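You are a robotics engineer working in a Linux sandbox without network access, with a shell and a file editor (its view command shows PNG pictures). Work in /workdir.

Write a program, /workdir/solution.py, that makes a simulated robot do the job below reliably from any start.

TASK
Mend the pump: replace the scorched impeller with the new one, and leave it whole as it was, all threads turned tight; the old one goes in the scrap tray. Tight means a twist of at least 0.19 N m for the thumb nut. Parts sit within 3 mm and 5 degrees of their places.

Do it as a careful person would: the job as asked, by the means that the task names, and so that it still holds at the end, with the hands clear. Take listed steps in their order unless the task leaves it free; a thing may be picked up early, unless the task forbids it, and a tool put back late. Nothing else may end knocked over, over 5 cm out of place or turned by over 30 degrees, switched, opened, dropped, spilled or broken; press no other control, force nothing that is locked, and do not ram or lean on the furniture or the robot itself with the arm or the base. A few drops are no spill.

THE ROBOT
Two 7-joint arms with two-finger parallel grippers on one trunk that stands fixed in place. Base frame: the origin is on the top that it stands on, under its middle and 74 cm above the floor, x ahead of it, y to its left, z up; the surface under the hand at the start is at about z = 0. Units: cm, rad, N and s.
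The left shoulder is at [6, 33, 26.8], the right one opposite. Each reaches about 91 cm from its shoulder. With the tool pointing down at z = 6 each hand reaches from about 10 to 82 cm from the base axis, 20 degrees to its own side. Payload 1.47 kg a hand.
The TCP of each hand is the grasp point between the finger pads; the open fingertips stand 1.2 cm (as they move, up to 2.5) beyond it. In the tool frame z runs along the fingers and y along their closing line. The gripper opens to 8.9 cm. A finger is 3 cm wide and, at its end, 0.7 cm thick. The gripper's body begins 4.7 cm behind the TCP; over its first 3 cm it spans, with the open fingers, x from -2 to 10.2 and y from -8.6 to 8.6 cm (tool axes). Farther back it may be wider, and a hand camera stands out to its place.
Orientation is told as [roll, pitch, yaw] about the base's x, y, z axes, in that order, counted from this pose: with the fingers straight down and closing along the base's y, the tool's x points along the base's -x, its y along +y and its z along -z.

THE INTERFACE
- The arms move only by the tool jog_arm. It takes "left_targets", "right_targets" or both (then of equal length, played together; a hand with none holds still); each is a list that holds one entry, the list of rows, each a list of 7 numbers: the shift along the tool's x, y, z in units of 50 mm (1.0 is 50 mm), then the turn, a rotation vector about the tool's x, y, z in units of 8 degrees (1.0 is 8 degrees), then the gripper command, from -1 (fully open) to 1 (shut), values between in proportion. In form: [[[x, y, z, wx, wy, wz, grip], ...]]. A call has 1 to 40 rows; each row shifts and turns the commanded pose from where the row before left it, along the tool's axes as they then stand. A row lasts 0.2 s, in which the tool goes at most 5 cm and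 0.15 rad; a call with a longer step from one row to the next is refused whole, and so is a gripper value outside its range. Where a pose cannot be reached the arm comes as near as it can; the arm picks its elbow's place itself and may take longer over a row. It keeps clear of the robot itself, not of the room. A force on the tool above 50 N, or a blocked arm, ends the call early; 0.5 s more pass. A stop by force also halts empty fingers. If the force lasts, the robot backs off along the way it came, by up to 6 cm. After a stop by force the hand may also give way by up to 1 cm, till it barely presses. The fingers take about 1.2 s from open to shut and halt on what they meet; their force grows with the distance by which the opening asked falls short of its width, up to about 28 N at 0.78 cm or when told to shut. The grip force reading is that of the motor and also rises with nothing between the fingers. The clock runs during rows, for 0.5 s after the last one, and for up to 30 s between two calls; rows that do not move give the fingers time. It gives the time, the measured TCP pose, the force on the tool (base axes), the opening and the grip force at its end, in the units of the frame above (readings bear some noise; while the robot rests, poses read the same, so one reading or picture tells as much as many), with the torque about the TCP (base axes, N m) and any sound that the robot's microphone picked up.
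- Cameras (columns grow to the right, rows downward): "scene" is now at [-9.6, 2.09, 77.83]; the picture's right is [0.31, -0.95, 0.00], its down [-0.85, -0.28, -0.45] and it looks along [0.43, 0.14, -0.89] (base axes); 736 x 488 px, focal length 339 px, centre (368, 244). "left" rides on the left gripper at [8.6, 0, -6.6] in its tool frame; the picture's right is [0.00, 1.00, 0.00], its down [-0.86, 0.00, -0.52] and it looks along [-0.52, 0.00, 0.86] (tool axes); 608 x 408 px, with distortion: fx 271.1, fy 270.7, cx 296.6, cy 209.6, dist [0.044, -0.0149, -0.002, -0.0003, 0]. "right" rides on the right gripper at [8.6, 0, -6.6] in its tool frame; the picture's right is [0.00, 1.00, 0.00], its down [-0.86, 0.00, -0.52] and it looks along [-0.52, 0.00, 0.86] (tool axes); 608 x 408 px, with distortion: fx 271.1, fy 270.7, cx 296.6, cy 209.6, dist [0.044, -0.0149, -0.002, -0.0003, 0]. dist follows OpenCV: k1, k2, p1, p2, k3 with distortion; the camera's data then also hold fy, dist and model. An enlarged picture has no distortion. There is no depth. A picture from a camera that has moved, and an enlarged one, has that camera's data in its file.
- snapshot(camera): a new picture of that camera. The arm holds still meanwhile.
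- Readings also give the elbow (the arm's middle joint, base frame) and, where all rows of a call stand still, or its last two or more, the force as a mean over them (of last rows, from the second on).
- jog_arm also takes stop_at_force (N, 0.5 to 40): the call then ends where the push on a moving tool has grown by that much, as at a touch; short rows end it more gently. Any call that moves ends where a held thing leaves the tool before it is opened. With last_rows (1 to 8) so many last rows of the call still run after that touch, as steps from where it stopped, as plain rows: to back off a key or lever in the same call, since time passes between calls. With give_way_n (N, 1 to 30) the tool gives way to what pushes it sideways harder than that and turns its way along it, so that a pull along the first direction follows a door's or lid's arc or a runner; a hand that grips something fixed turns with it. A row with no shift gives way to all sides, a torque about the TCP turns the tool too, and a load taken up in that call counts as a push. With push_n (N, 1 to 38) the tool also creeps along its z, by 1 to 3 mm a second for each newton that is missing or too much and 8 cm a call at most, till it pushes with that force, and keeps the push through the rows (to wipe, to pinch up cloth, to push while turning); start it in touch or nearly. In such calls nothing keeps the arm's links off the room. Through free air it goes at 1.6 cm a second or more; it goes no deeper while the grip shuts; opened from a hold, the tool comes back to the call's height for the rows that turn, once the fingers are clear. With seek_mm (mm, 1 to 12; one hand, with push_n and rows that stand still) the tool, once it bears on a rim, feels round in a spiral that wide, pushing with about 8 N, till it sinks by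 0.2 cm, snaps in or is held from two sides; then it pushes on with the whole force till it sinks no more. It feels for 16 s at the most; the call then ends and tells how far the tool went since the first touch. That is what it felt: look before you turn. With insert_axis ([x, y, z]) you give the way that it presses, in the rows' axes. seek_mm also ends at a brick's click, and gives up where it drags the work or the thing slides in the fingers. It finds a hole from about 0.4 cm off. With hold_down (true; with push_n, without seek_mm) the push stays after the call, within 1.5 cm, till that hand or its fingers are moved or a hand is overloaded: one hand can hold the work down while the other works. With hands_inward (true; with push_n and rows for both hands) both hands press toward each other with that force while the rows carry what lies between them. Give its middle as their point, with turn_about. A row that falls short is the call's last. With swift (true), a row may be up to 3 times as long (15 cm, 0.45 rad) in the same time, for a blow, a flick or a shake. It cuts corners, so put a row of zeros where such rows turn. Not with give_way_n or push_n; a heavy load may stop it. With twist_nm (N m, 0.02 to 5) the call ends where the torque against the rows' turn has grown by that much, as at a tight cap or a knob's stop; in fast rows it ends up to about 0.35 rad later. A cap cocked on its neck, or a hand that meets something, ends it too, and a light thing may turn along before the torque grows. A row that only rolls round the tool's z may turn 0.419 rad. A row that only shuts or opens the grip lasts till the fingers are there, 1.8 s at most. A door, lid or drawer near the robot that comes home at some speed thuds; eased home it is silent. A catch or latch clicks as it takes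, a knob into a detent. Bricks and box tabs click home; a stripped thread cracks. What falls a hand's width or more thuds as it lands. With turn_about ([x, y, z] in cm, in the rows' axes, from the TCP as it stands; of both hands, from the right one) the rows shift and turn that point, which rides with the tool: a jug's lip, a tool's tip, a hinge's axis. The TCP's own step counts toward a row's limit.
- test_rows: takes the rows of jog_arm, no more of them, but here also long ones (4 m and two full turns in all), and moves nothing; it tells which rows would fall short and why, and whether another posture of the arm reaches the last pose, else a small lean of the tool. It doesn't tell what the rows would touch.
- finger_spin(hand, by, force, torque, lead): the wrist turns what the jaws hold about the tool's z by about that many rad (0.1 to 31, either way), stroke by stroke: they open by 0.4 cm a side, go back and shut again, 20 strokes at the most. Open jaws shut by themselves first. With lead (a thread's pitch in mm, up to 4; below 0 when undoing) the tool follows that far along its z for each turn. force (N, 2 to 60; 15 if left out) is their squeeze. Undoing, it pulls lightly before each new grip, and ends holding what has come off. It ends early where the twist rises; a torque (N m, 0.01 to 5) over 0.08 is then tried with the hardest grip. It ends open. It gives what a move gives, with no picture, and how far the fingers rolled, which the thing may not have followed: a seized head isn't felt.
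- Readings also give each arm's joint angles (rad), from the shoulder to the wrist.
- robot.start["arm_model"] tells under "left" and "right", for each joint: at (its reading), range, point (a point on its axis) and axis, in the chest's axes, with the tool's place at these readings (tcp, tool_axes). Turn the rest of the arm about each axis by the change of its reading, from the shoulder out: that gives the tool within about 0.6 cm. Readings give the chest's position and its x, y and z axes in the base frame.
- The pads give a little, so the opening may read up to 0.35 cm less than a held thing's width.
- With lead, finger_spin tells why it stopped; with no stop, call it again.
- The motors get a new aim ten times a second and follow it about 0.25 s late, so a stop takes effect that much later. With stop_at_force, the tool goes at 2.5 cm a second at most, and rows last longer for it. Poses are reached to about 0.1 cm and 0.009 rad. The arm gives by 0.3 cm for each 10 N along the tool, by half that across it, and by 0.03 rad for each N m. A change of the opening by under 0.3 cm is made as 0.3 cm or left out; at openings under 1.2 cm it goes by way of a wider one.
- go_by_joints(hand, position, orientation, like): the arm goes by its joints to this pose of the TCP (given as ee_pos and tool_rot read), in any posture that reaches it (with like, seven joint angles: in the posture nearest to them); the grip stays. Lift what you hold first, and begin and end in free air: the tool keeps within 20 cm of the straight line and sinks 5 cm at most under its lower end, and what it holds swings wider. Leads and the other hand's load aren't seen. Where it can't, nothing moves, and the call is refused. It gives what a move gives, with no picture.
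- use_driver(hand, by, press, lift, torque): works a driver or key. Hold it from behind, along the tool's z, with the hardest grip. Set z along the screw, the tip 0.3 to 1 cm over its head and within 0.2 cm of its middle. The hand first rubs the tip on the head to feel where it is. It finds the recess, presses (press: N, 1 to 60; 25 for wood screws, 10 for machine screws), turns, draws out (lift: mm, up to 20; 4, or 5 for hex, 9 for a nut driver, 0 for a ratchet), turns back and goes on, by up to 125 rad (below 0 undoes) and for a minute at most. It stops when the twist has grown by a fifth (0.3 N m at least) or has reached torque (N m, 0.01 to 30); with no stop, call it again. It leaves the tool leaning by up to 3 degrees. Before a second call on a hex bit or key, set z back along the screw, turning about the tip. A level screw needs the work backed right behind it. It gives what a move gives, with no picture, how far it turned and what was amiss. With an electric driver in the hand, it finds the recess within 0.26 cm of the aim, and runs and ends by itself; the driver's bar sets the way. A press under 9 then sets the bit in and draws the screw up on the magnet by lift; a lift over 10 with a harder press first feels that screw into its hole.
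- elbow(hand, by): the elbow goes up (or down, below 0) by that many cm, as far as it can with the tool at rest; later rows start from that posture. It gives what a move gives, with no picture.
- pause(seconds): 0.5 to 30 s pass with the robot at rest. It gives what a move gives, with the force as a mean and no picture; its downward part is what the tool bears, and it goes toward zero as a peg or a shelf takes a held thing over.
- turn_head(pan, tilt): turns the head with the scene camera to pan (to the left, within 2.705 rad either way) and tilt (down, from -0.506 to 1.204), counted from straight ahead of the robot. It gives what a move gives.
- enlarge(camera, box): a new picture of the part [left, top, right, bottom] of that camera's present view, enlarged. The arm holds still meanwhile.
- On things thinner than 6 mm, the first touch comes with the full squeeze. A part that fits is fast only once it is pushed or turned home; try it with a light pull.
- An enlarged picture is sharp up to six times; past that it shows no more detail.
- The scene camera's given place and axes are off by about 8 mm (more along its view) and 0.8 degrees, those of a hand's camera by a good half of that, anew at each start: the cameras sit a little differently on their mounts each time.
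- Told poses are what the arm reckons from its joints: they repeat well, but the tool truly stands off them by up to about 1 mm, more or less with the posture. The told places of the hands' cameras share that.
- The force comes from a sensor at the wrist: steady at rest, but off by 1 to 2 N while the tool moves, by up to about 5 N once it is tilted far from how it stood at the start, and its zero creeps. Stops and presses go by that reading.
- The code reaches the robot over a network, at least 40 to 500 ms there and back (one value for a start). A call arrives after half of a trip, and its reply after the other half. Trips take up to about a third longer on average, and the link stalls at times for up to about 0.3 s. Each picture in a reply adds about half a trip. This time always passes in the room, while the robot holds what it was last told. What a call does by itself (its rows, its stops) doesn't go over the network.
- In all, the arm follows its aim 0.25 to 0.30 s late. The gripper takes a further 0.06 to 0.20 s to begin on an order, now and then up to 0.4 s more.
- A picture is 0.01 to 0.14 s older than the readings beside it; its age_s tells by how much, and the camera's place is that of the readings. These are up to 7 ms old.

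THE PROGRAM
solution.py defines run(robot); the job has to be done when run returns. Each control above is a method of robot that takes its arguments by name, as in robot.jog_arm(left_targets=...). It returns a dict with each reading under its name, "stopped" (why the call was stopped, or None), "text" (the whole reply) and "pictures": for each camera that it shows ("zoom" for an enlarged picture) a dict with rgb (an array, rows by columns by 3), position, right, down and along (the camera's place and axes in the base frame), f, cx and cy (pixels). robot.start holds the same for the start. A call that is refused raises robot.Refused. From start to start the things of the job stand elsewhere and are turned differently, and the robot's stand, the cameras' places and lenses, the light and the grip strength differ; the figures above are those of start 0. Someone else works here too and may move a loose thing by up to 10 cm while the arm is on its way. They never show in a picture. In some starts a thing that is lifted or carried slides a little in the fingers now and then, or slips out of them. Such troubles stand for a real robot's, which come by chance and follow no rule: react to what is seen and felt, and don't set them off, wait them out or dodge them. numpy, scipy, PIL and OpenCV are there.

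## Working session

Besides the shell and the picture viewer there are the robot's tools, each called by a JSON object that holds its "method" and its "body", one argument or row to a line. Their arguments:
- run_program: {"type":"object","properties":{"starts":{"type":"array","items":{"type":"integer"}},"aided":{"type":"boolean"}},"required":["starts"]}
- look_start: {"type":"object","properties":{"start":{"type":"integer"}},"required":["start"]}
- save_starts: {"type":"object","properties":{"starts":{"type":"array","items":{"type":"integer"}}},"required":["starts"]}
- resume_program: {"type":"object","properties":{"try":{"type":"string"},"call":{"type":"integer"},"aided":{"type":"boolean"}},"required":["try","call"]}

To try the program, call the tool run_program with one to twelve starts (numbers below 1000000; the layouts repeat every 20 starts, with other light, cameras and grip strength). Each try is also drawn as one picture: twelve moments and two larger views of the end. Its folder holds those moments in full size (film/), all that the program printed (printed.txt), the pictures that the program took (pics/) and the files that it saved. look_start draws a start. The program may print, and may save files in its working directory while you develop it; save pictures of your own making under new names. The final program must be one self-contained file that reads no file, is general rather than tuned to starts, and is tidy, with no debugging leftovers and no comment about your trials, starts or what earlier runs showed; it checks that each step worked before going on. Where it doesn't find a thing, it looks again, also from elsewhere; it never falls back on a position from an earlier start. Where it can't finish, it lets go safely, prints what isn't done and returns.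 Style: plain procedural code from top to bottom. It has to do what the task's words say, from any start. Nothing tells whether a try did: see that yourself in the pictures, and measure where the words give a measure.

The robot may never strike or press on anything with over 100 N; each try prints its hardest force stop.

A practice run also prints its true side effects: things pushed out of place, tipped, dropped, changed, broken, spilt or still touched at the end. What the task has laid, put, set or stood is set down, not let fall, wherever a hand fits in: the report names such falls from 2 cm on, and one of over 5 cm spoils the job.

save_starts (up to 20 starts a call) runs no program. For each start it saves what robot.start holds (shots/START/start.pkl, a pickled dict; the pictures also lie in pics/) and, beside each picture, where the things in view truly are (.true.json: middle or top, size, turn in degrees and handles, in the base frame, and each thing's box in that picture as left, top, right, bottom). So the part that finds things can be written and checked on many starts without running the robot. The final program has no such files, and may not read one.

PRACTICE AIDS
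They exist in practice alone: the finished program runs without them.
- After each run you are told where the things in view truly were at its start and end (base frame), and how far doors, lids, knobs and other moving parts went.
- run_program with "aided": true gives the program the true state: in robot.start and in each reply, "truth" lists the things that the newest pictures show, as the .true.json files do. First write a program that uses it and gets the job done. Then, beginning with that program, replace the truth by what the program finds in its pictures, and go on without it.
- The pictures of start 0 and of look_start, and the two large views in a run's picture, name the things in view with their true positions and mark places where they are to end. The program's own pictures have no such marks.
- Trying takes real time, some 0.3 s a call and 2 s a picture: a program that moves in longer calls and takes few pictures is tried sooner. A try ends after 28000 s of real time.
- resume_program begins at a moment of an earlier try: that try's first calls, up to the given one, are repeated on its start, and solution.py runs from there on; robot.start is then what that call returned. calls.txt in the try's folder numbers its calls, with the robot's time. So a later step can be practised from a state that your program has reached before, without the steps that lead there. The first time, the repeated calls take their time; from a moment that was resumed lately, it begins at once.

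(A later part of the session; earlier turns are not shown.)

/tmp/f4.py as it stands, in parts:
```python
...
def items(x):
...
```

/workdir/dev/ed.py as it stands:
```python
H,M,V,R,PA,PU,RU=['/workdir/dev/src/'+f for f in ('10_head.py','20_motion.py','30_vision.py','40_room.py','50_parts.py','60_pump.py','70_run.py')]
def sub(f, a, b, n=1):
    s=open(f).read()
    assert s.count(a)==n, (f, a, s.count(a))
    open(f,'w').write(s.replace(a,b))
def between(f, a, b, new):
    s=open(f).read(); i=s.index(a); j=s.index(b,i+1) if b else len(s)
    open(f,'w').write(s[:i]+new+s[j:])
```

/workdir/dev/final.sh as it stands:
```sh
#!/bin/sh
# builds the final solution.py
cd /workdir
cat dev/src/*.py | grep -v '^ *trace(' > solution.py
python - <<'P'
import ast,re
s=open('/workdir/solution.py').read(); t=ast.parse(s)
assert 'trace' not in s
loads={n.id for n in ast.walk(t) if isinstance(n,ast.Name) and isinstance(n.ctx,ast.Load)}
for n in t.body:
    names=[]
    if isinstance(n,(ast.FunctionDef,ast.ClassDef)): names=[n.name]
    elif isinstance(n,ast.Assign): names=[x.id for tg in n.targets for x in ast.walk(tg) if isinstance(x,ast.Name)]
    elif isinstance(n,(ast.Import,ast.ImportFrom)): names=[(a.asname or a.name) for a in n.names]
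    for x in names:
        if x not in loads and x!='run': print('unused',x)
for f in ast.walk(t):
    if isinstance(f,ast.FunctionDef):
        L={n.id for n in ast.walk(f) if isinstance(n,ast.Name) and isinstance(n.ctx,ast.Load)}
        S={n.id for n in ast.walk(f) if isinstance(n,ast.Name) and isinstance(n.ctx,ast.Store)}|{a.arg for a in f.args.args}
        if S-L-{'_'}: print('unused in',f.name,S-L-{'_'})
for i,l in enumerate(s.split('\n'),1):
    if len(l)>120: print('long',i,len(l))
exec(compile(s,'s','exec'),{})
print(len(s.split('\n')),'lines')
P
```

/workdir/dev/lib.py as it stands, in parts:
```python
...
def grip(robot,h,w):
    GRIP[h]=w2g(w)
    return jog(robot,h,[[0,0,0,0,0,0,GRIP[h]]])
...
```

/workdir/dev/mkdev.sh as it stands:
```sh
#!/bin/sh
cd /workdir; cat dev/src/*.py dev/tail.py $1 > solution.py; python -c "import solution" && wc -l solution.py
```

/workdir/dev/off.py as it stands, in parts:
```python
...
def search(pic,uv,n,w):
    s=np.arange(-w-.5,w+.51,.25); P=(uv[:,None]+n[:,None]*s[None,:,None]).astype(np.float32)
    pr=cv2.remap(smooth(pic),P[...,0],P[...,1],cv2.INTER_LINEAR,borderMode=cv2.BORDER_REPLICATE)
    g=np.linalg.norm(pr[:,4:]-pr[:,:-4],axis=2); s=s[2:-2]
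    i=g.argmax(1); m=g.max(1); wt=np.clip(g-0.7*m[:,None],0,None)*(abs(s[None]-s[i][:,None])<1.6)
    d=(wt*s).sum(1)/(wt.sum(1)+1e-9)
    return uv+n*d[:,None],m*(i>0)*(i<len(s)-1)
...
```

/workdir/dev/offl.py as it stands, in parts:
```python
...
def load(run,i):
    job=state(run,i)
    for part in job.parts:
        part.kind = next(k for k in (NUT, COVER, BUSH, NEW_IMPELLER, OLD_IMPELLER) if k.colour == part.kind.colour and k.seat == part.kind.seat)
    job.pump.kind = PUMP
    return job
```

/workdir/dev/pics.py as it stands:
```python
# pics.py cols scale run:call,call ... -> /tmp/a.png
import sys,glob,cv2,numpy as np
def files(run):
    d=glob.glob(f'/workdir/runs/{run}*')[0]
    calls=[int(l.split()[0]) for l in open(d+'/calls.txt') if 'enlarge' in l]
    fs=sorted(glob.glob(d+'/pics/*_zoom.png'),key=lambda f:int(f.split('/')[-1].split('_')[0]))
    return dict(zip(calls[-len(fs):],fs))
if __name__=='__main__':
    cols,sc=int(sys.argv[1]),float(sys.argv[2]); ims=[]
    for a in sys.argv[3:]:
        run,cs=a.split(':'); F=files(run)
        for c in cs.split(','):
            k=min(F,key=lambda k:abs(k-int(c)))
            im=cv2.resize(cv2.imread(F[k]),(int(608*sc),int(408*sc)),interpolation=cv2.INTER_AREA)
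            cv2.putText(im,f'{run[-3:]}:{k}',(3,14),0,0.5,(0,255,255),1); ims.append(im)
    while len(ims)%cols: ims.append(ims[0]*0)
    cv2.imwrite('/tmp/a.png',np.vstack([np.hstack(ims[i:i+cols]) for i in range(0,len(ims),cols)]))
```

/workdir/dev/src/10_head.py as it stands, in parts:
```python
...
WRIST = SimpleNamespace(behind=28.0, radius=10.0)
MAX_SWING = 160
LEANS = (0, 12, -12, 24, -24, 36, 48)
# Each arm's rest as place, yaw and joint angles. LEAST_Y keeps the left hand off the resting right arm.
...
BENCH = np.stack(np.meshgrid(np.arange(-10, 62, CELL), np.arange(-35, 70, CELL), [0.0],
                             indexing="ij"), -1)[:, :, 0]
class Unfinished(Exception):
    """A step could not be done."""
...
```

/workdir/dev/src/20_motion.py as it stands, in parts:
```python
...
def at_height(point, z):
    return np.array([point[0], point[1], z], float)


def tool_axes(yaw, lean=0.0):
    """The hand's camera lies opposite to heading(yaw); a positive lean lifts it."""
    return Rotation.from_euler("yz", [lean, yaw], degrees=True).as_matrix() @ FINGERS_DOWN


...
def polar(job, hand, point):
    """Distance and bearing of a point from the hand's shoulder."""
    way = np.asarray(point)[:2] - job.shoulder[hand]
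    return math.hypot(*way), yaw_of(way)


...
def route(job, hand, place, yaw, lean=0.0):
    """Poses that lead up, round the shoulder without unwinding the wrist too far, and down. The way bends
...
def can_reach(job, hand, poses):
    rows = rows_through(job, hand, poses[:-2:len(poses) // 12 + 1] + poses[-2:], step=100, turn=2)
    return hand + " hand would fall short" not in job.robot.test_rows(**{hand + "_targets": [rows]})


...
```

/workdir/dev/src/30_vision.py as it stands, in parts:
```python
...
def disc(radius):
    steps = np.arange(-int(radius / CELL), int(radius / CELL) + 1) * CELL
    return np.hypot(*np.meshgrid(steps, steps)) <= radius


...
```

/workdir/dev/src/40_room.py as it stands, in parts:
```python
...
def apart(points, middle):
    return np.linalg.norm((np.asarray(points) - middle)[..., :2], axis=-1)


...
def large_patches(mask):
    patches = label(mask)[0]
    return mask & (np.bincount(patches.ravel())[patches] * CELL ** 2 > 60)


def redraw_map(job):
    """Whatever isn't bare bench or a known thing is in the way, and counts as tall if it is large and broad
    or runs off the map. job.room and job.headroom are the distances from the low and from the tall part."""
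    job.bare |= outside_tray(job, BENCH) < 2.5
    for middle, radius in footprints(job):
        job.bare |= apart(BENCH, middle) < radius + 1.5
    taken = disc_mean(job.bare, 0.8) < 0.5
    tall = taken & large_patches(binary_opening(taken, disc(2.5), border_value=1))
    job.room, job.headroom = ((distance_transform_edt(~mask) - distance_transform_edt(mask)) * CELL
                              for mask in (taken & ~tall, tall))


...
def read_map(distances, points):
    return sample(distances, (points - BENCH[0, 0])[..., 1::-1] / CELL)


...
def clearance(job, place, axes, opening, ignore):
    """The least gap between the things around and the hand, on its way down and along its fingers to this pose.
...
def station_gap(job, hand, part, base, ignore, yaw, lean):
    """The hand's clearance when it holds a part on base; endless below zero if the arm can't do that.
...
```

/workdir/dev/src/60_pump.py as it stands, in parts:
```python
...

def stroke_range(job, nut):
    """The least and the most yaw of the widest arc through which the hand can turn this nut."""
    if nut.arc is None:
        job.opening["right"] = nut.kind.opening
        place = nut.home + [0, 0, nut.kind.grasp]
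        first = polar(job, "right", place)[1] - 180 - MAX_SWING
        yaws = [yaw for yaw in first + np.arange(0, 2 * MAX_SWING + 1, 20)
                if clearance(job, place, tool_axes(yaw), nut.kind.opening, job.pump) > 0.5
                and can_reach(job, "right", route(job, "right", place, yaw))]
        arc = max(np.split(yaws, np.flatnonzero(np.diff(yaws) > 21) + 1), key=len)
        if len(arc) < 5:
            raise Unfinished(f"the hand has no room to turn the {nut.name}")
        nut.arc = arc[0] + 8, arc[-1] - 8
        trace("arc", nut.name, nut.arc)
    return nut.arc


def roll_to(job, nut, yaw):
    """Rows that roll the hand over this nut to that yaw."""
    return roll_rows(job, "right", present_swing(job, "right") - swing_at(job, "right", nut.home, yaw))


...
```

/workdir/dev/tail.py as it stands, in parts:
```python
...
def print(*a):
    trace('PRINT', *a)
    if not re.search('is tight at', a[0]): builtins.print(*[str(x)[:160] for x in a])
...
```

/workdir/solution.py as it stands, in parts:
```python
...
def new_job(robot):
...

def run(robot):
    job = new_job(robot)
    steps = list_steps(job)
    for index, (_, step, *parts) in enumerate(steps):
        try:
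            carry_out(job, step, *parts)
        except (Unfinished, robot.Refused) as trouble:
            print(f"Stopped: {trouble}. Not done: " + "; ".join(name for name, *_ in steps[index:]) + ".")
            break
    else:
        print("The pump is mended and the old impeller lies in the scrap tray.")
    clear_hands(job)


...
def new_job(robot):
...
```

{"method": "run_program", "body": {
  "starts": [772,773,774,775,776,777,778,779,792,793,794,795]
}}

```text
start 772: the program ran to its end; ended at 1025 s after 567 calls; force stops 0; side effects: none; picture: runs/056_start772/film.png
truly, at the start (base frame, cm): new impeller middle [38.8, 0.7, 1.8], turned 75.0 degrees; thrust bush middle [28.5, 18.0, 10.8], turned -90.0 degrees; pump cover middle [29.6, 17.5, 11.4], turned -90.0 degrees; thumb nut middle [33.7, 18.0, 11.3], turned -90.0 degrees; thumb nut middle [26.3, 22.7, 11.3], turned -90.0 degrees; thumb nut middle [25.5, 13.7, 11.3], turned -90.0 degrees; scrap tray middle [20.5, 49.8, 1.3], turned -117.0 degrees; pump leaflet middle [61.6, 21.2, 13.3], turned -92.0 degrees
truly, at the end (base frame, cm): new impeller middle [28.5, 18.0, 8.4], turned 98.0 degrees; thrust bush middle [28.5, 17.9, 10.8], turned -112.0 degrees; pump cover middle [29.6, 17.6, 11.4], turned -90.0 degrees; thumb nut middle [33.7, 18.0, 11.3], turned -131.0 degrees; thumb nut middle [26.3, 22.7, 11.3], turned -134.0 degrees; thumb nut middle [25.5, 13.7, 11.3], turned 104.0 degrees; scorched impeller middle [20.5, 49.6, 2.2], turned -89.0 degrees; tool box lid middle [65.4, -31.0, 16.7], turned to -0.0 degrees (shut 0.0, open 105.0); chiller plate middle [35.5, -36.4, 1.5], turned 0.0 degrees; chiller plate middle [35.5, -44.6, 1.5], turned 0.0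 degrees
truly, parts that move: tool box lid turns from 0 (shut) to 105 (open) degrees: -0 at the start, -0 to -0 on the way, -0 at the end
The pump is mended and the old impeller lies in the scrap tray.

start 773: the program ran to its end; ended at 1060 s after 594 calls; force stops 0; side effects: none; picture: runs/056_start773/film.png
truly, at the start (base frame, cm): new impeller middle [3.3, 10.2, 1.8], turned -73.0 degrees; pump cover middle [19.6, 7.6, 11.4], turned -90.0 degrees; thumb nut middle [23.7, 8.0, 11.3], turned -90.0 degrees; thumb nut middle [16.3, 12.7, 11.3], turned -90.0 degrees; thumb nut middle [15.5, 3.7, 11.3], turned -90.0 degrees; scrap top [26.2, 37.8, 0.4], turned -65.0 degrees; pump leaflet middle [53.7, 10.0, 13.3], turned -79.0 degrees; copper elbow middle [36.5, 55.0, 1.4], turned 130.0 degrees; masking tape middle [56.0, 47.0, 1.3], turned -65.0 degrees; scrap tray middle [26.2, 37.8, 1.3], turned -65.0 degrees
truly, at the end (base frame, cm): pump cover middle [19.6, 7.6, 11.4], turned -90.0 degrees; thumb nut middle [23.7, 8.0, 11.3], turned -69.0 degrees; thumb nut middle [16.3, 12.7, 11.3], turned -165.0 degrees; thumb nut middle [15.5, 3.7, 11.3], turned -103.0 degrees; scorched impeller middle [25.3, 35.0, 2.2], turned -89.0 degrees; scrap top [26.2, 37.8, 0.4], turned -65.0 degrees; tool box lid middle [55.4, -41.0, 16.7], turned to -0.0 degrees (shut 0.0, open 105.0); tool box middle [55.5, -41.0, 6.2], turned -88.0 degrees
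truly, parts that move: tool box lid turns from 0 (shut) to 105 (open) degrees: -0 at the start, -0 to -0 on the way, -0 at the end
The pump is mended and the old impeller lies in the scrap tray.

start 774: the program ran to its end; ended at 1051 s after 575 calls; force stops 0; side effects: none; picture: runs/056_start774/film.png
truly, at the start (base frame, cm): new impeller middle [31.9, -9.5, 1.8], turned -111.0 degrees; thrust bush middle [28.5, 3.0, 10.8], turned -90.0 degrees; pump cover middle [29.6, 2.5, 11.4], turned -90.0 degrees; thumb nut middle [33.7, 3.0, 11.3], turned -90.0 degrees; thumb nut middle [26.3, 7.7, 11.3], turned -90.0 degrees; thumb nut middle [25.5, -1.3, 11.3], turned -90.0 degrees; scrap top [37.7, 17.9, 0.4], turned 132.0 degrees; scrap tray middle [37.7, 17.9, 1.3], turned 132.0 degrees; pump leaflet middle [65.5, 3.8, 13.3], turned -87.0 degrees
truly, at the end (base frame, cm): new impeller middle [28.5, 3.0, 8.4], turned -95.0 degrees; thrust bush middle [28.5, 3.0, 10.8], turned 164.0 degrees; pump cover middle [29.6, 2.6, 11.4], turned -91.0 degrees; thumb nut middle [33.7, 3.0, 11.3], turned 131.0 degrees; thumb nut middle [26.3, 7.7, 11.3], turned -114.0 degrees; thumb nut middle [25.5, -1.3, 11.3], turned -137.0 degrees; scorched impeller middle [38.0, 17.7, 2.2], turned -76.0 degrees; scrap top [37.7, 17.9, 0.4], turned 132.0 degrees; tool box lid middle [65.4, -46.0, 16.7], turned to -0.0 degrees (shut 0.0, open 105.0)
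truly, parts that move: tool box lid turns from 0 (shut) to 105 (open) degrees: -0 at the start, -0 to -0 on the way, -0 at the end
The cover has slipped out of the hand.
The first thumb nut has slipped out of the hand.
The pump is mended and the old impeller lies in the scrap tray.

start 775: the program ran to its end; ended at 1162 s after 604 calls; force stops 0; side effects: none; picture: runs/056_start775/film.png
truly, at the start (base frame, cm): new impeller middle [18.6, 1.8, 1.8], turned -59.0 degrees; pump cover middle [29.6, 12.5, 11.4], turned -90.0 degrees; thumb nut middle [33.7, 13.0, 11.3], turned -90.0 degrees; thumb nut middle [26.3, 17.7, 11.3], turned -90.0 degrees; thumb nut middle [25.5, 8.7, 11.3], turned -90.0 degrees; scrap top [23.4, 42.6, 0.4], turned -76.0 degrees; pump leaflet middle [57.2, 14.8, 13.3], turned -79.0 degrees; copper elbow middle [46.5, 60.0, 1.4], turned 130.0 degrees; scrap tray middle [23.4, 42.6, 1.3], turned -76.0 degrees; tool box lid middle [65.4, -36.0, 16.7], turned to -0.0 degrees (shut 0.0, open 105.0)
truly, at the end (base frame, cm): pump cover middle [29.6, 12.6, 11.4], turned -90.0 degrees; thumb nut middle [33.7, 13.0, 11.3], turned -141.0 degrees; thumb nut middle [26.3, 17.7, 11.3], turned -159.0 degrees; thumb nut middle [25.5, 8.7, 11.3], turned 175.0 degrees; scorched impeller middle [23.9, 42.5, 2.2], turned 36.0 degrees; scrap top [23.4, 42.6, 0.4], turned -76.0 degrees; tool box lid middle [65.4, -36.0, 16.7], turned to -0.0 degrees (shut 0.0, open 105.0); chiller plate middle [35.5, -41.4, 1.5], turned 0.0 degrees
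truly, parts that move: tool box lid turns from 0 (shut) to 105 (open) degrees: -0 at the start, -0 to -0 on the way, -0 at the end
The third thumb nut has slipped out of the hand.
The cover has slipped out of the hand.
The pump is mended and the old impeller lies in the scrap tray.

start 776: the program ran to its end; ended at 1070 s after 577 calls; force stops 0; side effects: none; picture: runs/056_start776/film.png
truly, at the start (base frame, cm): new impeller middle [21.8, -5.6, 1.8], turned 55.0 degrees; pump cover middle [29.6, 7.6, 11.4], turned -90.0 degrees; thumb nut middle [33.7, 8.0, 11.3], turned -90.0 degrees; thumb nut middle [26.3, 12.7, 11.3], turned -90.0 degrees; thumb nut middle [25.5, 3.7, 11.3], turned -90.0 degrees; scrap top [26.5, 43.9, 0.4], turned -96.0 degrees; pump leaflet middle [62.3, 8.5, 13.3], turned -76.0 degrees; copper elbow middle [46.5, 55.0, 1.4], turned 130.0 degrees; scrap tray middle [26.5, 43.9, 1.3], turned -96.0 degrees
truly, at the end (base frame, cm): pump cover middle [29.6, 7.5, 11.4], turned -90.0 degrees; thumb nut middle [33.7, 8.0, 11.3], turned -168.0 degrees; thumb nut middle [26.3, 12.7, 11.3], turned -163.0 degrees; thumb nut middle [25.5, 3.7, 11.3], turned -9.0 degrees; scorched impeller middle [25.6, 42.5, 2.2], turned 101.0 degrees; scrap top [26.5, 43.9, 0.4], turned -96.0 degrees; tool box lid middle [65.4, -41.0, 16.7], turned to -0.0 degrees (shut 0.0, open 105.0)
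truly, parts that move: tool box lid turns from 0 (shut) to 105 (open) degrees: -0 at the start, -0 to -0 on the way, -0 at the end
The pump is mended and the old impeller lies in the scrap tray.

start 777: the program ran to its end; ended at 1244 s after 605 calls; force stops 0; side effects: none; picture: runs/056_start777/film.png
truly, at the start (base frame, cm): new impeller middle [34.4, 1.0, 1.8], turned 7.0 degrees; thrust bush middle [23.5, 13.0, 10.8], turned -90.0 degrees; pump cover middle [24.6, 12.6, 11.4], turned -90.0 degrees; thumb nut middle [28.7, 13.0, 11.3], turned -90.0 degrees; thumb nut middle [21.3, 17.7, 11.3], turned -90.0 degrees; thumb nut middle [20.5, 8.7, 11.3], turned -90.0 degrees; scorched impeller middle [23.5, 13.0, 8.4], turned -90.0 degrees; scrap top [24.0, 48.3, 0.4], turned -121.0 degrees; copper elbow middle [41.5, 60.0, 1.4], turned 130.0 degrees; scrap tray middle [24.0, 48.3, 1.3], turned -121.0 degrees; pump leaflet middle [58.8, 9.5, 13.3], turned -91.0 degrees; masking tape middle [61.0, 52.0, 1.3], turned -65.0 degrees
truly, at the end (base frame, cm): pump cover middle [24.6, 12.5, 11.4], turned -90.0 degrees; thumb nut middle [28.7, 13.0, 11.3], turned 128.0 degrees; thumb nut middle [21.3, 17.7, 11.3], turned -140.0 degrees; thumb nut middle [20.5, 8.7, 11.3], turned -154.0 degrees; scorched impeller middle [23.7, 48.5, 2.2], turned -91.0 degrees; scrap top [24.0, 48.3, 0.4], turned -121.0 degrees; tool box lid middle [60.4, -36.0, 16.7], turned to -0.0 degrees (shut 0.0, open 105.0); tool box middle [60.5, -36.0, 6.2], turned -88.0 degrees; chiller plate middle [30.5, -41.4, 1.5], turned 0.0 degrees
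truly, parts that move: tool box lid turns from 0 (shut) to 105 (open) degrees: -0 at the start, -0 to -0 on the way, -0 at the end
The old impeller has slipped out of the hand.
The pump is mended and the old impeller lies in the scrap tray.

start 778: the program ran to its end; ended at 1117 s after 638 calls; force stops 0; side effects: none; picture: runs/056_start778/film.png
truly, at the start (base frame, cm): new impeller middle [20.4, 34.0, 1.8], turned -36.0 degrees; thrust bush middle [28.5, 18.0, 10.8], turned -90.0 degrees; pump cover middle [29.6, 17.5, 11.4], turned -90.0 degrees; thumb nut middle [33.7, 18.0, 11.3], turned -90.0 degrees; thumb nut middle [26.3, 22.7, 11.3], turned -90.0 degrees; thumb nut middle [25.5, 13.7, 11.3], turned -90.0 degrees; pump leaflet middle [57.4, 14.3, 13.3], turned -95.0 degrees; copper elbow middle [46.5, 65.0, 1.4], turned 130.0 degrees
truly, at the end (base frame, cm): pump cover middle [29.6, 17.5, 11.4], turned -90.0 degrees; thumb nut middle [33.7, 18.0, 11.3], turned 93.0 degrees; thumb nut middle [26.3, 22.7, 11.3], turned -146.0 degrees; thumb nut middle [25.5, 13.7, 11.3], turned -140.0 degrees; scorched impeller middle [21.2, 52.1, 2.2], turned 67.0 degrees; tool box lid middle [65.4, -31.0, 16.7], turned to -0.0 degrees (shut 0.0, open 105.0); chiller plate middle [35.5, -36.4, 1.5], turned 0.0 degrees; chiller plate middle [35.5, -44.6, 1.5], turned 0.0 degrees
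truly, parts that move: tool box lid turns from 0 (shut) to 105 (open) degrees: -0 at the start, -0 to -0 on the way, -0 at the end
The pump is mended and the old impeller lies in the scrap tray.

start 779: the program ran to its end; ended at 1483 s after 769 calls; force stops 0; side effects: none; picture: runs/056_start779/film.png
truly, at the start (base frame, cm): new impeller middle [34.2, -6.7, 1.8], turned 83.0 degrees; thrust bush middle [28.5, 18.0, 10.8], turned -90.0 degrees; pump cover middle [29.6, 17.5, 11.4], turned -90.0 degrees; thumb nut middle [33.7, 18.0, 11.3], turned -90.0 degrees; thumb nut middle [26.3, 22.7, 11.3], turned -90.0 degrees; thumb nut middle [25.5, 13.7, 11.3], turned -90.0 degrees; scrap top [27.8, 47.6, 0.4], turned -103.0 degrees; pump leaflet middle [53.0, 14.8, 13.3], turned -95.0 degrees; scrap tray middle [27.8, 47.6, 1.3], turned -103.0 degrees; copper elbow middle [46.5, 65.0, 1.4], turned 130.0 degrees
truly, at the end (base frame, cm): pump cover middle [29.6, 17.6, 11.4], turned -90.0 degrees; thumb nut middle [33.7, 18.0, 11.3], turned -152.0 degrees; thumb nut middle [26.3, 22.7, 11.3], turned -149.0 degrees; thumb nut middle [25.5, 13.7, 11.3], turned -114.0 degrees; scorched impeller middle [28.7, 46.5, 2.2], turned 76.0 degrees; scrap top [27.8, 47.6, 0.4], turned -103.0 degrees; tool box lid middle [65.4, -31.0, 16.7], turned to -0.0 degrees (shut 0.0, open 105.0); chiller plate middle [35.5, -36.4, 1.5], turned 0.0 degrees; chiller plate middle [35.5, -44.6, 1.5], turned 0.0 degrees
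truly, parts that move: tool box lid turns from 0 (shut) to 105 (open) degrees: -0 at the start, -0 to -0 on the way, -0 at the end
The pump is mended and the old impeller lies in the scrap tray.

start 792: the program ran to its end; ended at 1381 s after 821 calls; force stops 0; side effects: none; picture: runs/056_start792/film.png
truly, at the start (base frame, cm): new impeller middle [38.8, 0.7, 1.8], turned 75.0 degrees; thrust bush middle [28.5, 18.0, 10.8], turned -90.0 degrees; pump cover middle [29.6, 17.5, 11.4], turned -90.0 degrees; thumb nut middle [33.7, 18.0, 11.3], turned -90.0 degrees; thumb nut middle [26.3, 22.7, 11.3], turned -90.0 degrees; thumb nut middle [25.5, 13.7, 11.3], turned -90.0 degrees; pump leaflet middle [61.6, 21.2, 13.3], turned -92.0 degrees; scrap tray middle [20.5, 49.8, 1.3], turned -117.0 degrees; copper elbow middle [46.5, 65.0, 1.4], turned 130.0 degrees
truly, at the end (base frame, cm): new impeller middle [28.5, 17.9, 8.4], turned 95.0 degrees; pump cover middle [29.7, 17.5, 11.4], turned -90.0 degrees; thumb nut middle [33.7, 18.0, 11.3], turned 131.0 degrees; thumb nut middle [26.3, 22.7, 11.3], turned -122.0 degrees; thumb nut middle [25.5, 13.7, 11.3], turned -39.0 degrees; scorched impeller middle [20.9, 49.5, 2.2], turned -129.0 degrees; tool box lid middle [65.4, -31.0, 16.7], turned to -0.0 degrees (shut 0.0, open 105.0); chiller plate middle [35.5, -36.4, 1.5], turned 0.0 degrees; chiller plate middle [35.5, -44.6, 1.5], turned 0.0 degrees
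truly, parts that move: tool box lid turns from 0 (shut) to 105 (open) degrees: -0 at the start, -0 to -0 on the way, -0 at the end
The first thumb nut has slipped out of the hand.
The cover has slipped out of the hand.
The old impeller has slipped out of the hand.
The old impeller has slipped out of the hand.
The second thumb nut has slipped out of the hand.
The pump is mended and the old impeller lies in the scrap tray.

start 793: the program ran to its end; ended at 1230 s after 649 calls; force stops 0; side effects: none; picture: runs/056_start793/film.png
truly, at the start (base frame, cm): new impeller middle [3.3, 10.2, 1.8], turned -73.0 degrees; pump cover middle [19.6, 7.6, 11.4], turned -90.0 degrees; thumb nut middle [23.7, 8.0, 11.3], turned -90.0 degrees; thumb nut middle [16.3, 12.7, 11.3], turned -90.0 degrees; thumb nut middle [15.5, 3.7, 11.3], turned -90.0 degrees; scrap top [26.2, 37.8, 0.4], turned -65.0 degrees; pump leaflet middle [53.7, 10.0, 13.3], turned -79.0 degrees; scrap tray middle [26.2, 37.8, 1.3], turned -65.0 degrees; copper elbow middle [36.5, 55.0, 1.4], turned 130.0 degrees; masking tape middle [56.0, 47.0, 1.3], turned -65.0 degrees
truly, at the end (base frame, cm): pump cover middle [19.7, 7.6, 11.4], turned -90.0 degrees; thumb nut middle [23.7, 8.0, 11.3], turned -135.0 degrees; thumb nut middle [16.3, 12.7, 11.3], turned -146.0 degrees; thumb nut middle [15.5, 3.7, 11.3], turned -8.0 degrees; scorched impeller middle [25.4, 35.9, 2.2], turned -89.0 degrees; scrap top [26.2, 37.8, 0.4], turned -65.0 degrees; tool box lid middle [55.4, -41.0, 16.7], turned to -0.0 degrees (shut 0.0, open 105.0); tool box middle [55.5, -41.0, 6.2], turned -88.0 degrees
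truly, parts that move: tool box lid turns from 0 (shut) to 105 (open) degrees: -0 at the start, -0 to -0 on the way, -0 at the end
The pump is mended and the old impeller lies in the scrap tray.

start 794: the program ran to its end; ended at 1517 s after 902 calls; force stops 0; side effects: none; picture: runs/056_start794/film.png
truly, at the start (base frame, cm): new impeller middle [31.9, -9.5, 1.8], turned -111.0 degrees; thrust bush middle [28.5, 3.0, 10.8], turned -90.0 degrees; pump cover middle [29.6, 2.5, 11.4], turned -90.0 degrees; thumb nut middle [33.7, 3.0, 11.3], turned -90.0 degrees; thumb nut middle [26.3, 7.7, 11.3], turned -90.0 degrees; thumb nut middle [25.5, -1.3, 11.3], turned -90.0 degrees; scrap top [37.7, 17.9, 0.4], turned 132.0 degrees; scrap tray middle [37.7, 17.9, 1.3], turned 132.0 degrees
truly, at the end (base frame, cm): new impeller middle [28.5, 3.0, 8.4], turned -87.0 degrees; thrust bush middle [28.5, 3.0, 10.8], turned -60.0 degrees; pump cover middle [29.6, 2.6, 11.4], turned -91.0 degrees; thumb nut middle [33.7, 3.0, 11.3], turned -92.0 degrees; thumb nut middle [26.3, 7.7, 11.3], turned -107.0 degrees; thumb nut middle [25.5, -1.3, 11.3], turned -137.0 degrees; scorched impeller middle [38.2, 18.0, 2.2], turned -140.0 degrees; scrap top [37.7, 17.9, 0.4], turned 132.0 degrees; tool box lid middle [65.4, -46.0, 16.7], turned to -0.0 degrees (shut 0.0, open 105.0)
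truly, parts that move: tool box lid turns from 0 (shut) to 105 (open) degrees: -0 at the start, -0 to -0 on the way, -0 at the end
The cover has slipped out of the hand.
The cover has slipped out of the hand.
The third thumb nut has slipped out of the hand.
The third thumb nut has slipped out of the hand.
The third thumb nut has slipped out of the hand.
The third thumb nut has slipped out of the hand.
The pump is mended and the old impeller lies in the scrap tray.

start 795: the program ran to its end; ended at 1195 s after 613 calls; force stops 0; side effects: none; picture: runs/056_start795/film.png
truly, at the start (base frame, cm): new impeller middle [18.6, 1.8, 1.8], turned -59.0 degrees; thrust bush middle [28.5, 13.0, 10.8], turned -90.0 degrees; pump cover middle [29.6, 12.5, 11.4], turned -90.0 degrees; thumb nut middle [33.7, 13.0, 11.3], turned -90.0 degrees; thumb nut middle [26.3, 17.7, 11.3], turned -90.0 degrees; thumb nut middle [25.5, 8.7, 11.3], turned -90.0 degrees; scrap top [23.4, 42.6, 0.4], turned -76.0 degrees; outlet fitting middle [10.5, 64.0, 1.4], turned -3.0 degrees; pump leaflet middle [57.2, 14.8, 13.3], turned -79.0 degrees
truly, at the end (base frame, cm): pump cover middle [29.6, 12.6, 11.4], turned -90.0 degrees; thumb nut middle [33.7, 13.0, 11.3], turned 167.0 degrees; thumb nut middle [26.3, 17.7, 11.3], turned 28.0 degrees; thumb nut middle [25.5, 8.7, 11.3], turned 169.0 degrees; scorched impeller middle [23.9, 45.5, 2.5], turned -165.0 degrees; scrap top [23.4, 42.6, 0.4], turned -76.0 degrees; tool box lid middle [65.4, -36.0, 16.7], turned to -0.0 degrees (shut 0.0, open 105.0); chiller plate middle [35.5, -41.4, 1.5], turned 0.0 degrees
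truly, parts that move: tool box lid turns from 0 (shut) to 105 (open) degrees: -0 at the start, -0 to -0 on the way, -0 at the end
The pump is mended and the old impeller lies in the scrap tray.
```

```bash
cd /workdir; dev/L 056_start795 140 | sed -n '/===== 7/,/===== 8/p' | head -30; echo; dev/L 056_start779 130 | grep -E "=====|approach|SETDOWN|seek|FLIP|STOP|TEXT" | head -50; grep -h "is tight at" runs/056*/log.txt | awk '{print $(NF-2)}' | sort | uniq -c | tr '\n' ' '; grep -c FLIP runs/056*/log.txt | grep -v ":0"
```

```text
[267 489s] ===== 7 lay the old impeller in the scrap tray tests 60
[283 525s] grip old impeller None 4.99
[302 547s] set down old impeller 0.02 2.35
[305 550s] sight old impeller [31.96 27.71 0. -0. ] 0.92 1.0
[305 550s] sight old impeller down [31.96 27.69 0. -0. ] 0.5 1.0
[312 571s] sight old impeller [32.18 28.3 -0.03 -0. ] 0.92 0.89
[312 571s] sight old impeller down [32.26 28.49 -0.56 0. ] 0.55 0.89
[315 581s] approach left 244.82 0 0 3.41
[316 581s] sight old impeller [31.7 27.47 -0.07 -0. ] 0.91 0.99
[316 581s] sight old impeller down [31.81 27.7 0.35 -0. ] 0.58 0.93
[319 588s] grip old impeller None 4.99
[325 597s] tray left (array([23.76, 43.1 , 0.4 ]), (194.61954740055126), 0) [22.89 42.57 0. ] 1.0
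[329 608s] set down old impeller 1.23 4.08
[333 612s] ===== 8 fit the new impeller tests 80

[0 0s] ===== 0 find the pump tests 0
[17 29s] ===== 1 find the new impeller tests 0
[28 52s] ===== 2 take off the first nut tests 2
[97 183s] ===== 3 take off the second nut tests 20
[166 312s] ===== 4 take off the third nut tests 38
[358 646s] ===== 5 take off the cover tests 44
[374 676s] ===== 6 take off the thrust bush tests 46
[390 708s] ===== 7 lay the old impeller in the scrap tray tests 48
[416 770s] approach left 2.11 0 0 1.48
[434 803s] ===== 8 fit the new impeller tests 53
[443 824s] approach right 357.96 0 0 2.09
[456 859s] seek 0.5 [ 0.02 -0.05 0.05] [ 0.6 0.5 -0.1]
[461 865s] ===== 9 fit the thrust bush tests 56
[468 878s] approach right 309.18 0 0 2.73
[486 910s] ===== 10 fit the cover tests 59
[494 919s] approach right 349.28 0 0 4.72
[511 949s] ===== 11 run the first nut down tests 62
[518 961s] approach right 246.73 0 0 4.31
[531 987s] seek 0.5 [ 0.06 -0.01 -0.02] [0.8 0.2 0.1]
[562 1076s] ===== 12 run the second nut down tests 64
[569 1085s] approach right 344.19 0 0 4.33
[609 1189s] ===== 13 run the third nut down tests 66
[616 1198s] approach right 362.03 0 0 5.15
[737 1421s] ===== 14 tighten the nuts tests 68
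      1 0.27       2 0.28       5 0.29       3 0.30       2 0.31       3 0.32       3 0.33       4 0.34       5 0.35       3 0.36       3 0.37       1 0.38       1 0.41 
```

```bash
cd /workdir; cat > /tmp/s.py <<'E'
import glob,re,numpy as np,collections
sd=[];arcs=[]
for f in sorted(glob.glob('/workdir/runs/*/log.txt')):
    r=f.split('/')[-2]
    if int(r[:3])<44: continue
    L=open(f).read().split('\n')
    for i,l in enumerate(L):
        m=re.search(r'\[(\d+) .*set down (.*) (\S+) (\S+)$',l)
        if m: sd.append((float(m.group(3)),m.group(2),r,m.group(1),L[i-1][10:32],L[i+1][10:75]))
        m=re.search(r'arc (.*) \((.*)\)',l.replace('np.float64',''))
        if m:
            a=[float(x.strip('() ')) for x in m.group(2).split(',')]; arcs.append((round(a[1]-a[0]),r,m.group(1)))
h=np.array([x[0] for x in sd]); print(len(h),np.histogram(h,[-9,-.3,0,.2,.4,.6,.8,1,1.15,9])[0])
for x in sd:
    if x[0]>0.7 and int(x[2][:3]) in (44,47,55,56): print(*x)
print(sorted(arcs)[:10])
E
python /tmp/s.py; python dev/pics.py 3 0.66 056_start795:316,325,333
```

```text
Traceback (most recent call last):
  File "/tmp/s.py", line 12, in <module>
    a=[float(x.strip('() ')) for x in m.group(2).split(',')]; arcs.append((round(a[1]-a[0]),r,m.group(1)))
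                                                                                 ~^^^
IndexError: list index out of range
```

View /tmp/a.png

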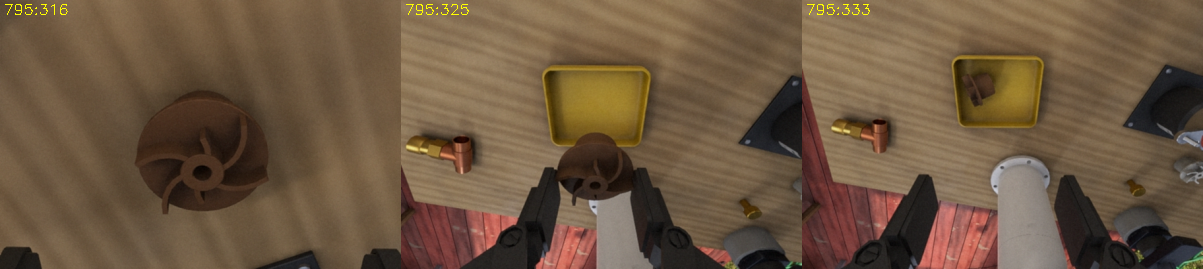

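```bash
cd /workdir; grep -h " arc " runs/056_start779/log.txt; sed -i "s/m=re.search(r'arc (.\*) \\\\((.\*)\\\\)',l.replace('np.float64',''))/m=re.search(r'arc (.*) nut (.*)',l.replace('np.float64',''))/" /tmp/s.py; python /tmp/s.py
```

```text
[45 52s] arc first thumb nut (np.float64(-262.0212120272543), np.float64(41.97878797274569))
[114 183s] arc second thumb nut (np.float64(-264.6441869663648), np.float64(39.35581303363517))
[171 312s] arc third thumb nut (np.float64(-30.501771621393857), np.float64(33.49822837860614))
662 [141 360 132  15   4   3   2   1   4]
0.72 cover 044_start602 239  grip cover None 2.84  sight cover  [ 34.5  -10.59   0.   -22.2 ] 0.9 0.44
1.05 cover 047_start701 269  grip cover None 2.92  sight cover  [ 31.29  -9.85  -0.   -18.23] 0.86 0.44
0.72 cover 055_start771 265  grip cover None 2.83  sight cover  [ 30.06 -14.27   0.   -36.64] 0.89 0.42
1.23 old impeller 056_start795 329  tray left (array([23.  ===== 8 fit the new impeller tests 80
[(64, '056_start779', 'third thumb'), (84, '044_start605', 'first thumb'), (84, '047_start704', 'first thumb'), (84, '048_start719', 'third thumb'), (84, '050_start724', 'first thumb'), (84, '054_start744', 'first thumb'), (84, '055_start764', 'first thumb'), (104, '054_start745', 'first thumb'), (124, '050_start725', 'first thumb'), (144, '044_start609', 'third thumb')]
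```

```bash
cd /workdir; cat > /tmp/o.py <<'E'
exec(open('/workdir/dev/offl.py').read())
for run,st,k in (('056_start779',4,2),('048_start719',3,2),('055_start764',2,0),('054_start745',2,0)):
    job=load(run,st); nut=job.nuts[k]
    place = nut.home + [0, 0, nut.kind.grasp]
    first = polar(job, "right", place)[1] - 180 - MAX_SWING
    print(run,nut.home,'headroom',read_map(job.headroom,place[None]),round(first),np.array([clearance(job, place, tool_axes(yaw), nut.kind.opening, job.pump) for yaw in first + np.arange(0, 2 * MAX_SWING + 1, 20)]))
E
python /tmp/o.py; cat /tmp/m.py; python /tmp/m.py 056_start779:4 048_start719:3 055_start764:2 054_start745:2
```

```text
056_start779 [33.72 18.05  9.6 ] headroom [10.09] -279 [0.48 0.44 0.49 0.33 0.24 0.25 0.24 0.4  0.44 0.48 0.44 0.49 1.66 3.66 4.65 2.7  0.84]
048_start719 [33.81 17.95  9.6 ] headroom [10.51] -279 [0.61 0.49 0.59 0.38 0.3  0.32 0.3  0.45 0.49 0.61 0.49 0.59 1.82 3.61 5.07 3.14 1.25]
055_start764 [21.28 27.67  9.6 ] headroom [10.41] -264 [0.49 2.27 3.46 2.33 2.85 2.37 1.06 0.48 0.77 0.49 1.59 0.31 0.37 0.26 0.48 1.06 0.48]
054_start745 [21.42 27.63  9.6 ] headroom [10.48] -264 [0.51 2.21 4.15 4.16 4.67 3.47 1.21 0.5  0.86 0.51 1.65 0.35 0.37 0.28 0.47 1.21 0.5 ]
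exec(open('/workdir/dev/offl.py').read())
ims=[]
for a in sys.argv[1:]:
    r,i=a.split(':')
    job = state(r,i)
    im = np.zeros(job.room.shape+(3,),np.uint8)
    im[job.room>0]=(200,180,120); im[(job.room<=0)]=(120,120,120); im[job.headroom<=0]=(40,40,40)
    def c(p): return (int((p[1]+35)/CELL), int((p[0]+10)/CELL))
    for p in job.parts:
        if p.place is not None: cv2.circle(im,c(p.place),int(p.kind.radius/CELL),(255,0,0),1)
    if job.tray.place is not None: cv2.circle(im,c(job.tray.place),22,(255,255,0),1)
    for h in HANDS: cv2.circle(im,c(job.shoulder[h]),5,(0,255,0),-1)
    ims.append(np.ascontiguousarray(im[::-1,::-1])); cv2.putText(ims[-1],a[4:],(3,280),0,0.5,(255,255,255),1)
sheet(ims,3,sc=0.75)
```

View /tmp/a.png

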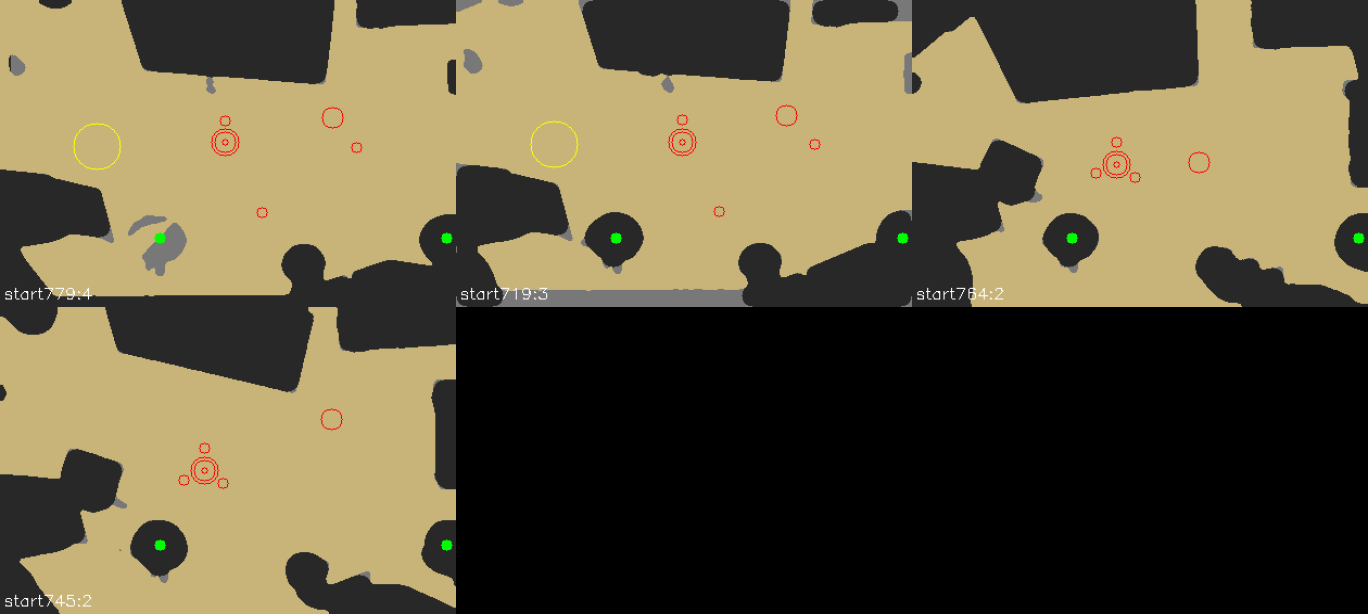

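```bash
cd /workdir/dev; cat > /tmp/e.py <<'E'
from ed import *
between(PU,'def stroke_range','def roll_to','''def stroke_range(job, nut):
    """The least and the most yaw of the widest arc through which the hand can turn this nut."""
    if nut.arc is not None:
        return nut.arc
    job.opening["right"] = nut.kind.opening
    place = nut.home + [0, 0, nut.kind.grasp]
    first = polar(job, "right", place)[1] - 180 - MAX_SWING
    gaps = {yaw: clearance(job, place, tool_axes(yaw), nut.kind.opening, job.pump)
            for yaw in first + np.arange(0, 2 * MAX_SWING + 1, 20)
            if can_reach(job, "right", route(job, "right", place, yaw))}
    for least_gap in (0.5, 0.3, 0.1):
        yaws = [yaw for yaw, gap in gaps.items() if gap > least_gap]
        arc = max(np.split(yaws, np.flatnonzero(np.diff(yaws) > 21) + 1), key=len)
        if len(arc) >= 5:
            nut.arc = arc[0] + 8, arc[-1] - 8
            trace("arc", nut.name, nut.arc)
            return nut.arc
    raise Unfinished(f"the hand has no room to turn the {nut.name}")


''')
sub(R,'''    tall = taken & large_patches(binary_opening(taken, disc(2.5), border_value=1))
''','''    tall = taken & large_patches(binary_opening(taken, disc(2.5), border_value=1))
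    for shoulder in job.shoulder.values():
        tall |= apart(BENCH, at_height(shoulder, 0)) < ARM_BASE_RADIUS
''')
sub(H,'''MAX_SWING = 160
''','''ARM_BASE_RADIUS = 6.0
MAX_SWING = 160
''')
E
PYTHONPATH=. python /tmp/e.py; ./final.sh; ./mkdev.sh
cat > /tmp/s.py <<'E'
exec(open('/workdir/dev/offl.py').read())
def trace(*a): pass
import collections
worst=collections.defaultdict(lambda:[9,9,9,9])
for d in sorted(glob.glob('/workdir/runs/05[0-9]_start*')):
    run=d.split('/')[-1]
    try: job=load(run,5)
    except Exception: continue
    lay=int(run.split('start')[1])%20
    res=[]
    for part in (job.cover,job.bush,job.old):
        gaps=sorted(station_gap(job,'right',part,part.home,job.pump,polar(job,'right',part.home)[1]+t,0) for t in range(30,331,15))
        res.append(gaps[-3])
    worst[lay]=np.minimum(worst[lay],res+[read_map(job.headroom,job.pump.place[None])[0]/10])
for k in sorted(worst): print(k,worst[k])
E
python /tmp/s.py
```

```text
1682 lines
1781 solution.py
0 [8.1  7.03 5.42 1.43]
1 [8.1  7.03 5.42 2.01]
2 [9.   8.57 6.98 2.5 ]
3 [9.   8.06 7.32 1.68]
4 [5.39 5.39 5.39 1.42]
5 [8.3  8.26 7.22 1.45]
6 [9.   8.03 6.42 1.89]
7 [8.1  7.23 5.77 1.39]
8 [8.3  8.03 6.42 1.84]
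9 [9.   8.58 7.09 1.66]
10 [8.1  7.03 6.55 1.66]
11 [8.3  8.22 6.89 1.54]
12 [9.  9.  9.  2.1]
13 [9.   9.   8.81 1.55]
14 [8.26 8.06 6.8  2.41]
15 [9.   9.   8.12 1.96]
16 [9.   9.   7.9  2.32]
17 [9.   9.   9.   2.06]
18 [9.   9.   9.   2.04]
19 [8.53 8.53 8.29 1.53]
```

```bash
cd /workdir; cat > /tmp/s.py <<'E'
import glob,re,numpy as np,collections
pull=[];snug=[];tray=[];und=[];tw=[];grip=collections.defaultdict(list);downs=collections.Counter();T=[]
for f in sorted(glob.glob('/workdir/runs/*/log.txt')):
    r=f.split('/')[-2]
    if int(r[:3])<44: continue
    L=open(f).read().replace('np.float64','').split('\n'); n=0
    for i,l in enumerate(L):
        if m:=re.search(r'\] pull \[(.*?)\] (\S+)',l): pull.append(float(m.group(1).split()[2])-float(m.group(2)))
        if m:=re.search(r'\] snug (\S+) (\S+)',l): snug.append((float(m.group(2)),m.group(1),r))
        if m:=re.search(r'\] tray .* (\S+)$',l): tray.append(float(m.group(1)))
        if m:=re.search(r'\] undone .* (\S+)$',l): und.append(float(m.group(1)))
        if m:=re.search(r'\] grip (.*) (\S+) (\S+)$',l): grip[m.group(1).split()[-1]].append(float(m.group(3)))
        if m:=re.search(r'\] down (.*?) \((.*?)\)',l): downs[m.group(1).split()[-1],m.group(2)]+=1
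        if 'is tight at' in l:
            j=max(k for k in range(i) if 'twists' in L[k]); tw.append((float(l.split()[-3]),r,L[j].split('twists')[1][-60:]))
print('pull',np.histogram(pull,[-50,-12,-8,-6,-5,-4,-3.5,-3,-2,-1,1,9])[0])
print('snug',sorted(snug)[:3],sorted(snug)[-6:]); print('undone',np.percentile(und,[0,1,50,99,100])); print('tray',sorted(tray)[:6])
print(downs)
for x in sorted(tw)[:5]+sorted(tw)[-3:]: print(x)
E
python /tmp/s.py
```

```text
pull [ 13 880 883 309 101  13   5  20  94 158   1]
snug [(-0.22, 'True', '047_start704'), (-0.04, 'True', '056_start777'), (0.08, 'True', '044_start608')] [(0.12, 'True', '056_start793'), (0.12, 'True', '056_start794'), (0.12, 'True', '056_start794'), (0.12, 'True', '056_start794'), (0.12, 'True', '056_start795'), (0.12, 'True', '056_start795')]
undone [0.49   0.49   0.51   0.5468 0.6   ]
tray [0.74, 0.85, 0.89, 1.0, 1.0, 1.0]
Counter({('nut', '0, 0'): 210, ('impeller', '0, 0'): 73, ('bush', '0, 0'): 72, ('cover', '0, 0'): 71})
(0.25, '047_start700', ' 0.2   0.17  0.13  0.12  0.09  0.05 -0.03  0.06  0.16  0.24]')
(0.25, '048_start714', '0.12 0.22 0.22 0.22 0.2  0.14 0.14 0.1  0.06 0.05 0.14 0.19]')
(0.26, '055_start769', '0.2  0.26 0.25 0.17 0.2  0.17 0.15 0.11 0.05 0.07 0.12 0.2 ]')
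(0.27, '047_start700', ' 0.13  0.09  0.01  0.1   0.2   0.27  0.22  0.18  0.16  0.14]')
(0.27, '048_start714', ' 0.14  0.08  0.04  0.04  0.14  0.21  0.27  0.21  0.21  0.13]')
(0.44, '050_start726', ' [0.19 0.19 0.08 0.18 0.14 0.44]')
(0.45, '044_start608', ' [0.13 0.11 0.2  0.16 0.23 0.45]')
(0.46, '050_start726', ' [0.2  0.16 0.11 0.13 0.27 0.46]')
```

```bash
cd /workdir/dev; cat > /tmp/e.py <<'E'
from ed import *
sub(RU,'''def run(robot):
    job = new_job(robot)
''','''def run(robot):
    """Whatever ends the job early, it tells what is left to do and clears the hands."""
    job = new_job(robot)
''')
sub(RU,"except (Unfinished, robot.Refused) as trouble:","except Exception as trouble:")
E
PYTHONPATH=. python /tmp/e.py; ./final.sh; cp -r src src_v57; cd ..; cp solution.py dev/final_v57.py; md5sum solution.py; grep -n -i -E "trial|debug|layout|earlier|pickle|open\(|todo|\bstarts\b|practice|truth" solution.py; grep -n "^ *#" solution.py | wc -l; tail -32 solution.py
```

```text
1683 lines
9c033cc9e2d96cf9abf9325c33197f6d  solution.py
18
        with contextlib.suppress(*troubles):
            let_go(job, *job.held)
    for hand in HANDS:
        try:
            rest(job, hand)
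        except troubles as trouble:
            print(f"The {hand} arm stays where it is: {trouble}")


def list_steps(job):
    return [("find the pump", find_pump),
            ("find the new impeller", find_spare),
            *[(f"take off the {part.name}", remove, part) for part in (*job.nuts, job.cover, job.bush)],
            ("lay the old impeller in the scrap tray", scrap, job.old),
            *[(f"fit the {part.name}", refit, part) for part in (job.new, job.bush, job.cover)],
            *[(f"run the {nut.name} down", run_nut_down, nut) for nut in job.nuts],
            ("tighten the thumb nuts", tighten_nuts)]


def run(robot):
    """Whatever ends the job early, it tells what is left to do and clears the hands."""
    job = new_job(robot)
    steps = list_steps(job)
    for index, (_, step, *parts) in enumerate(steps):
        try:
            carry_out(job, step, *parts)
        except Exception as trouble:
            print(f"Stopped: {trouble}. Not done: " + "; ".join(name for name, *_ in steps[index:]) + ".")
            break
    else:
        print("The pump is mended and the old impeller lies in the scrap tray.")
    clear_hands(job)
```

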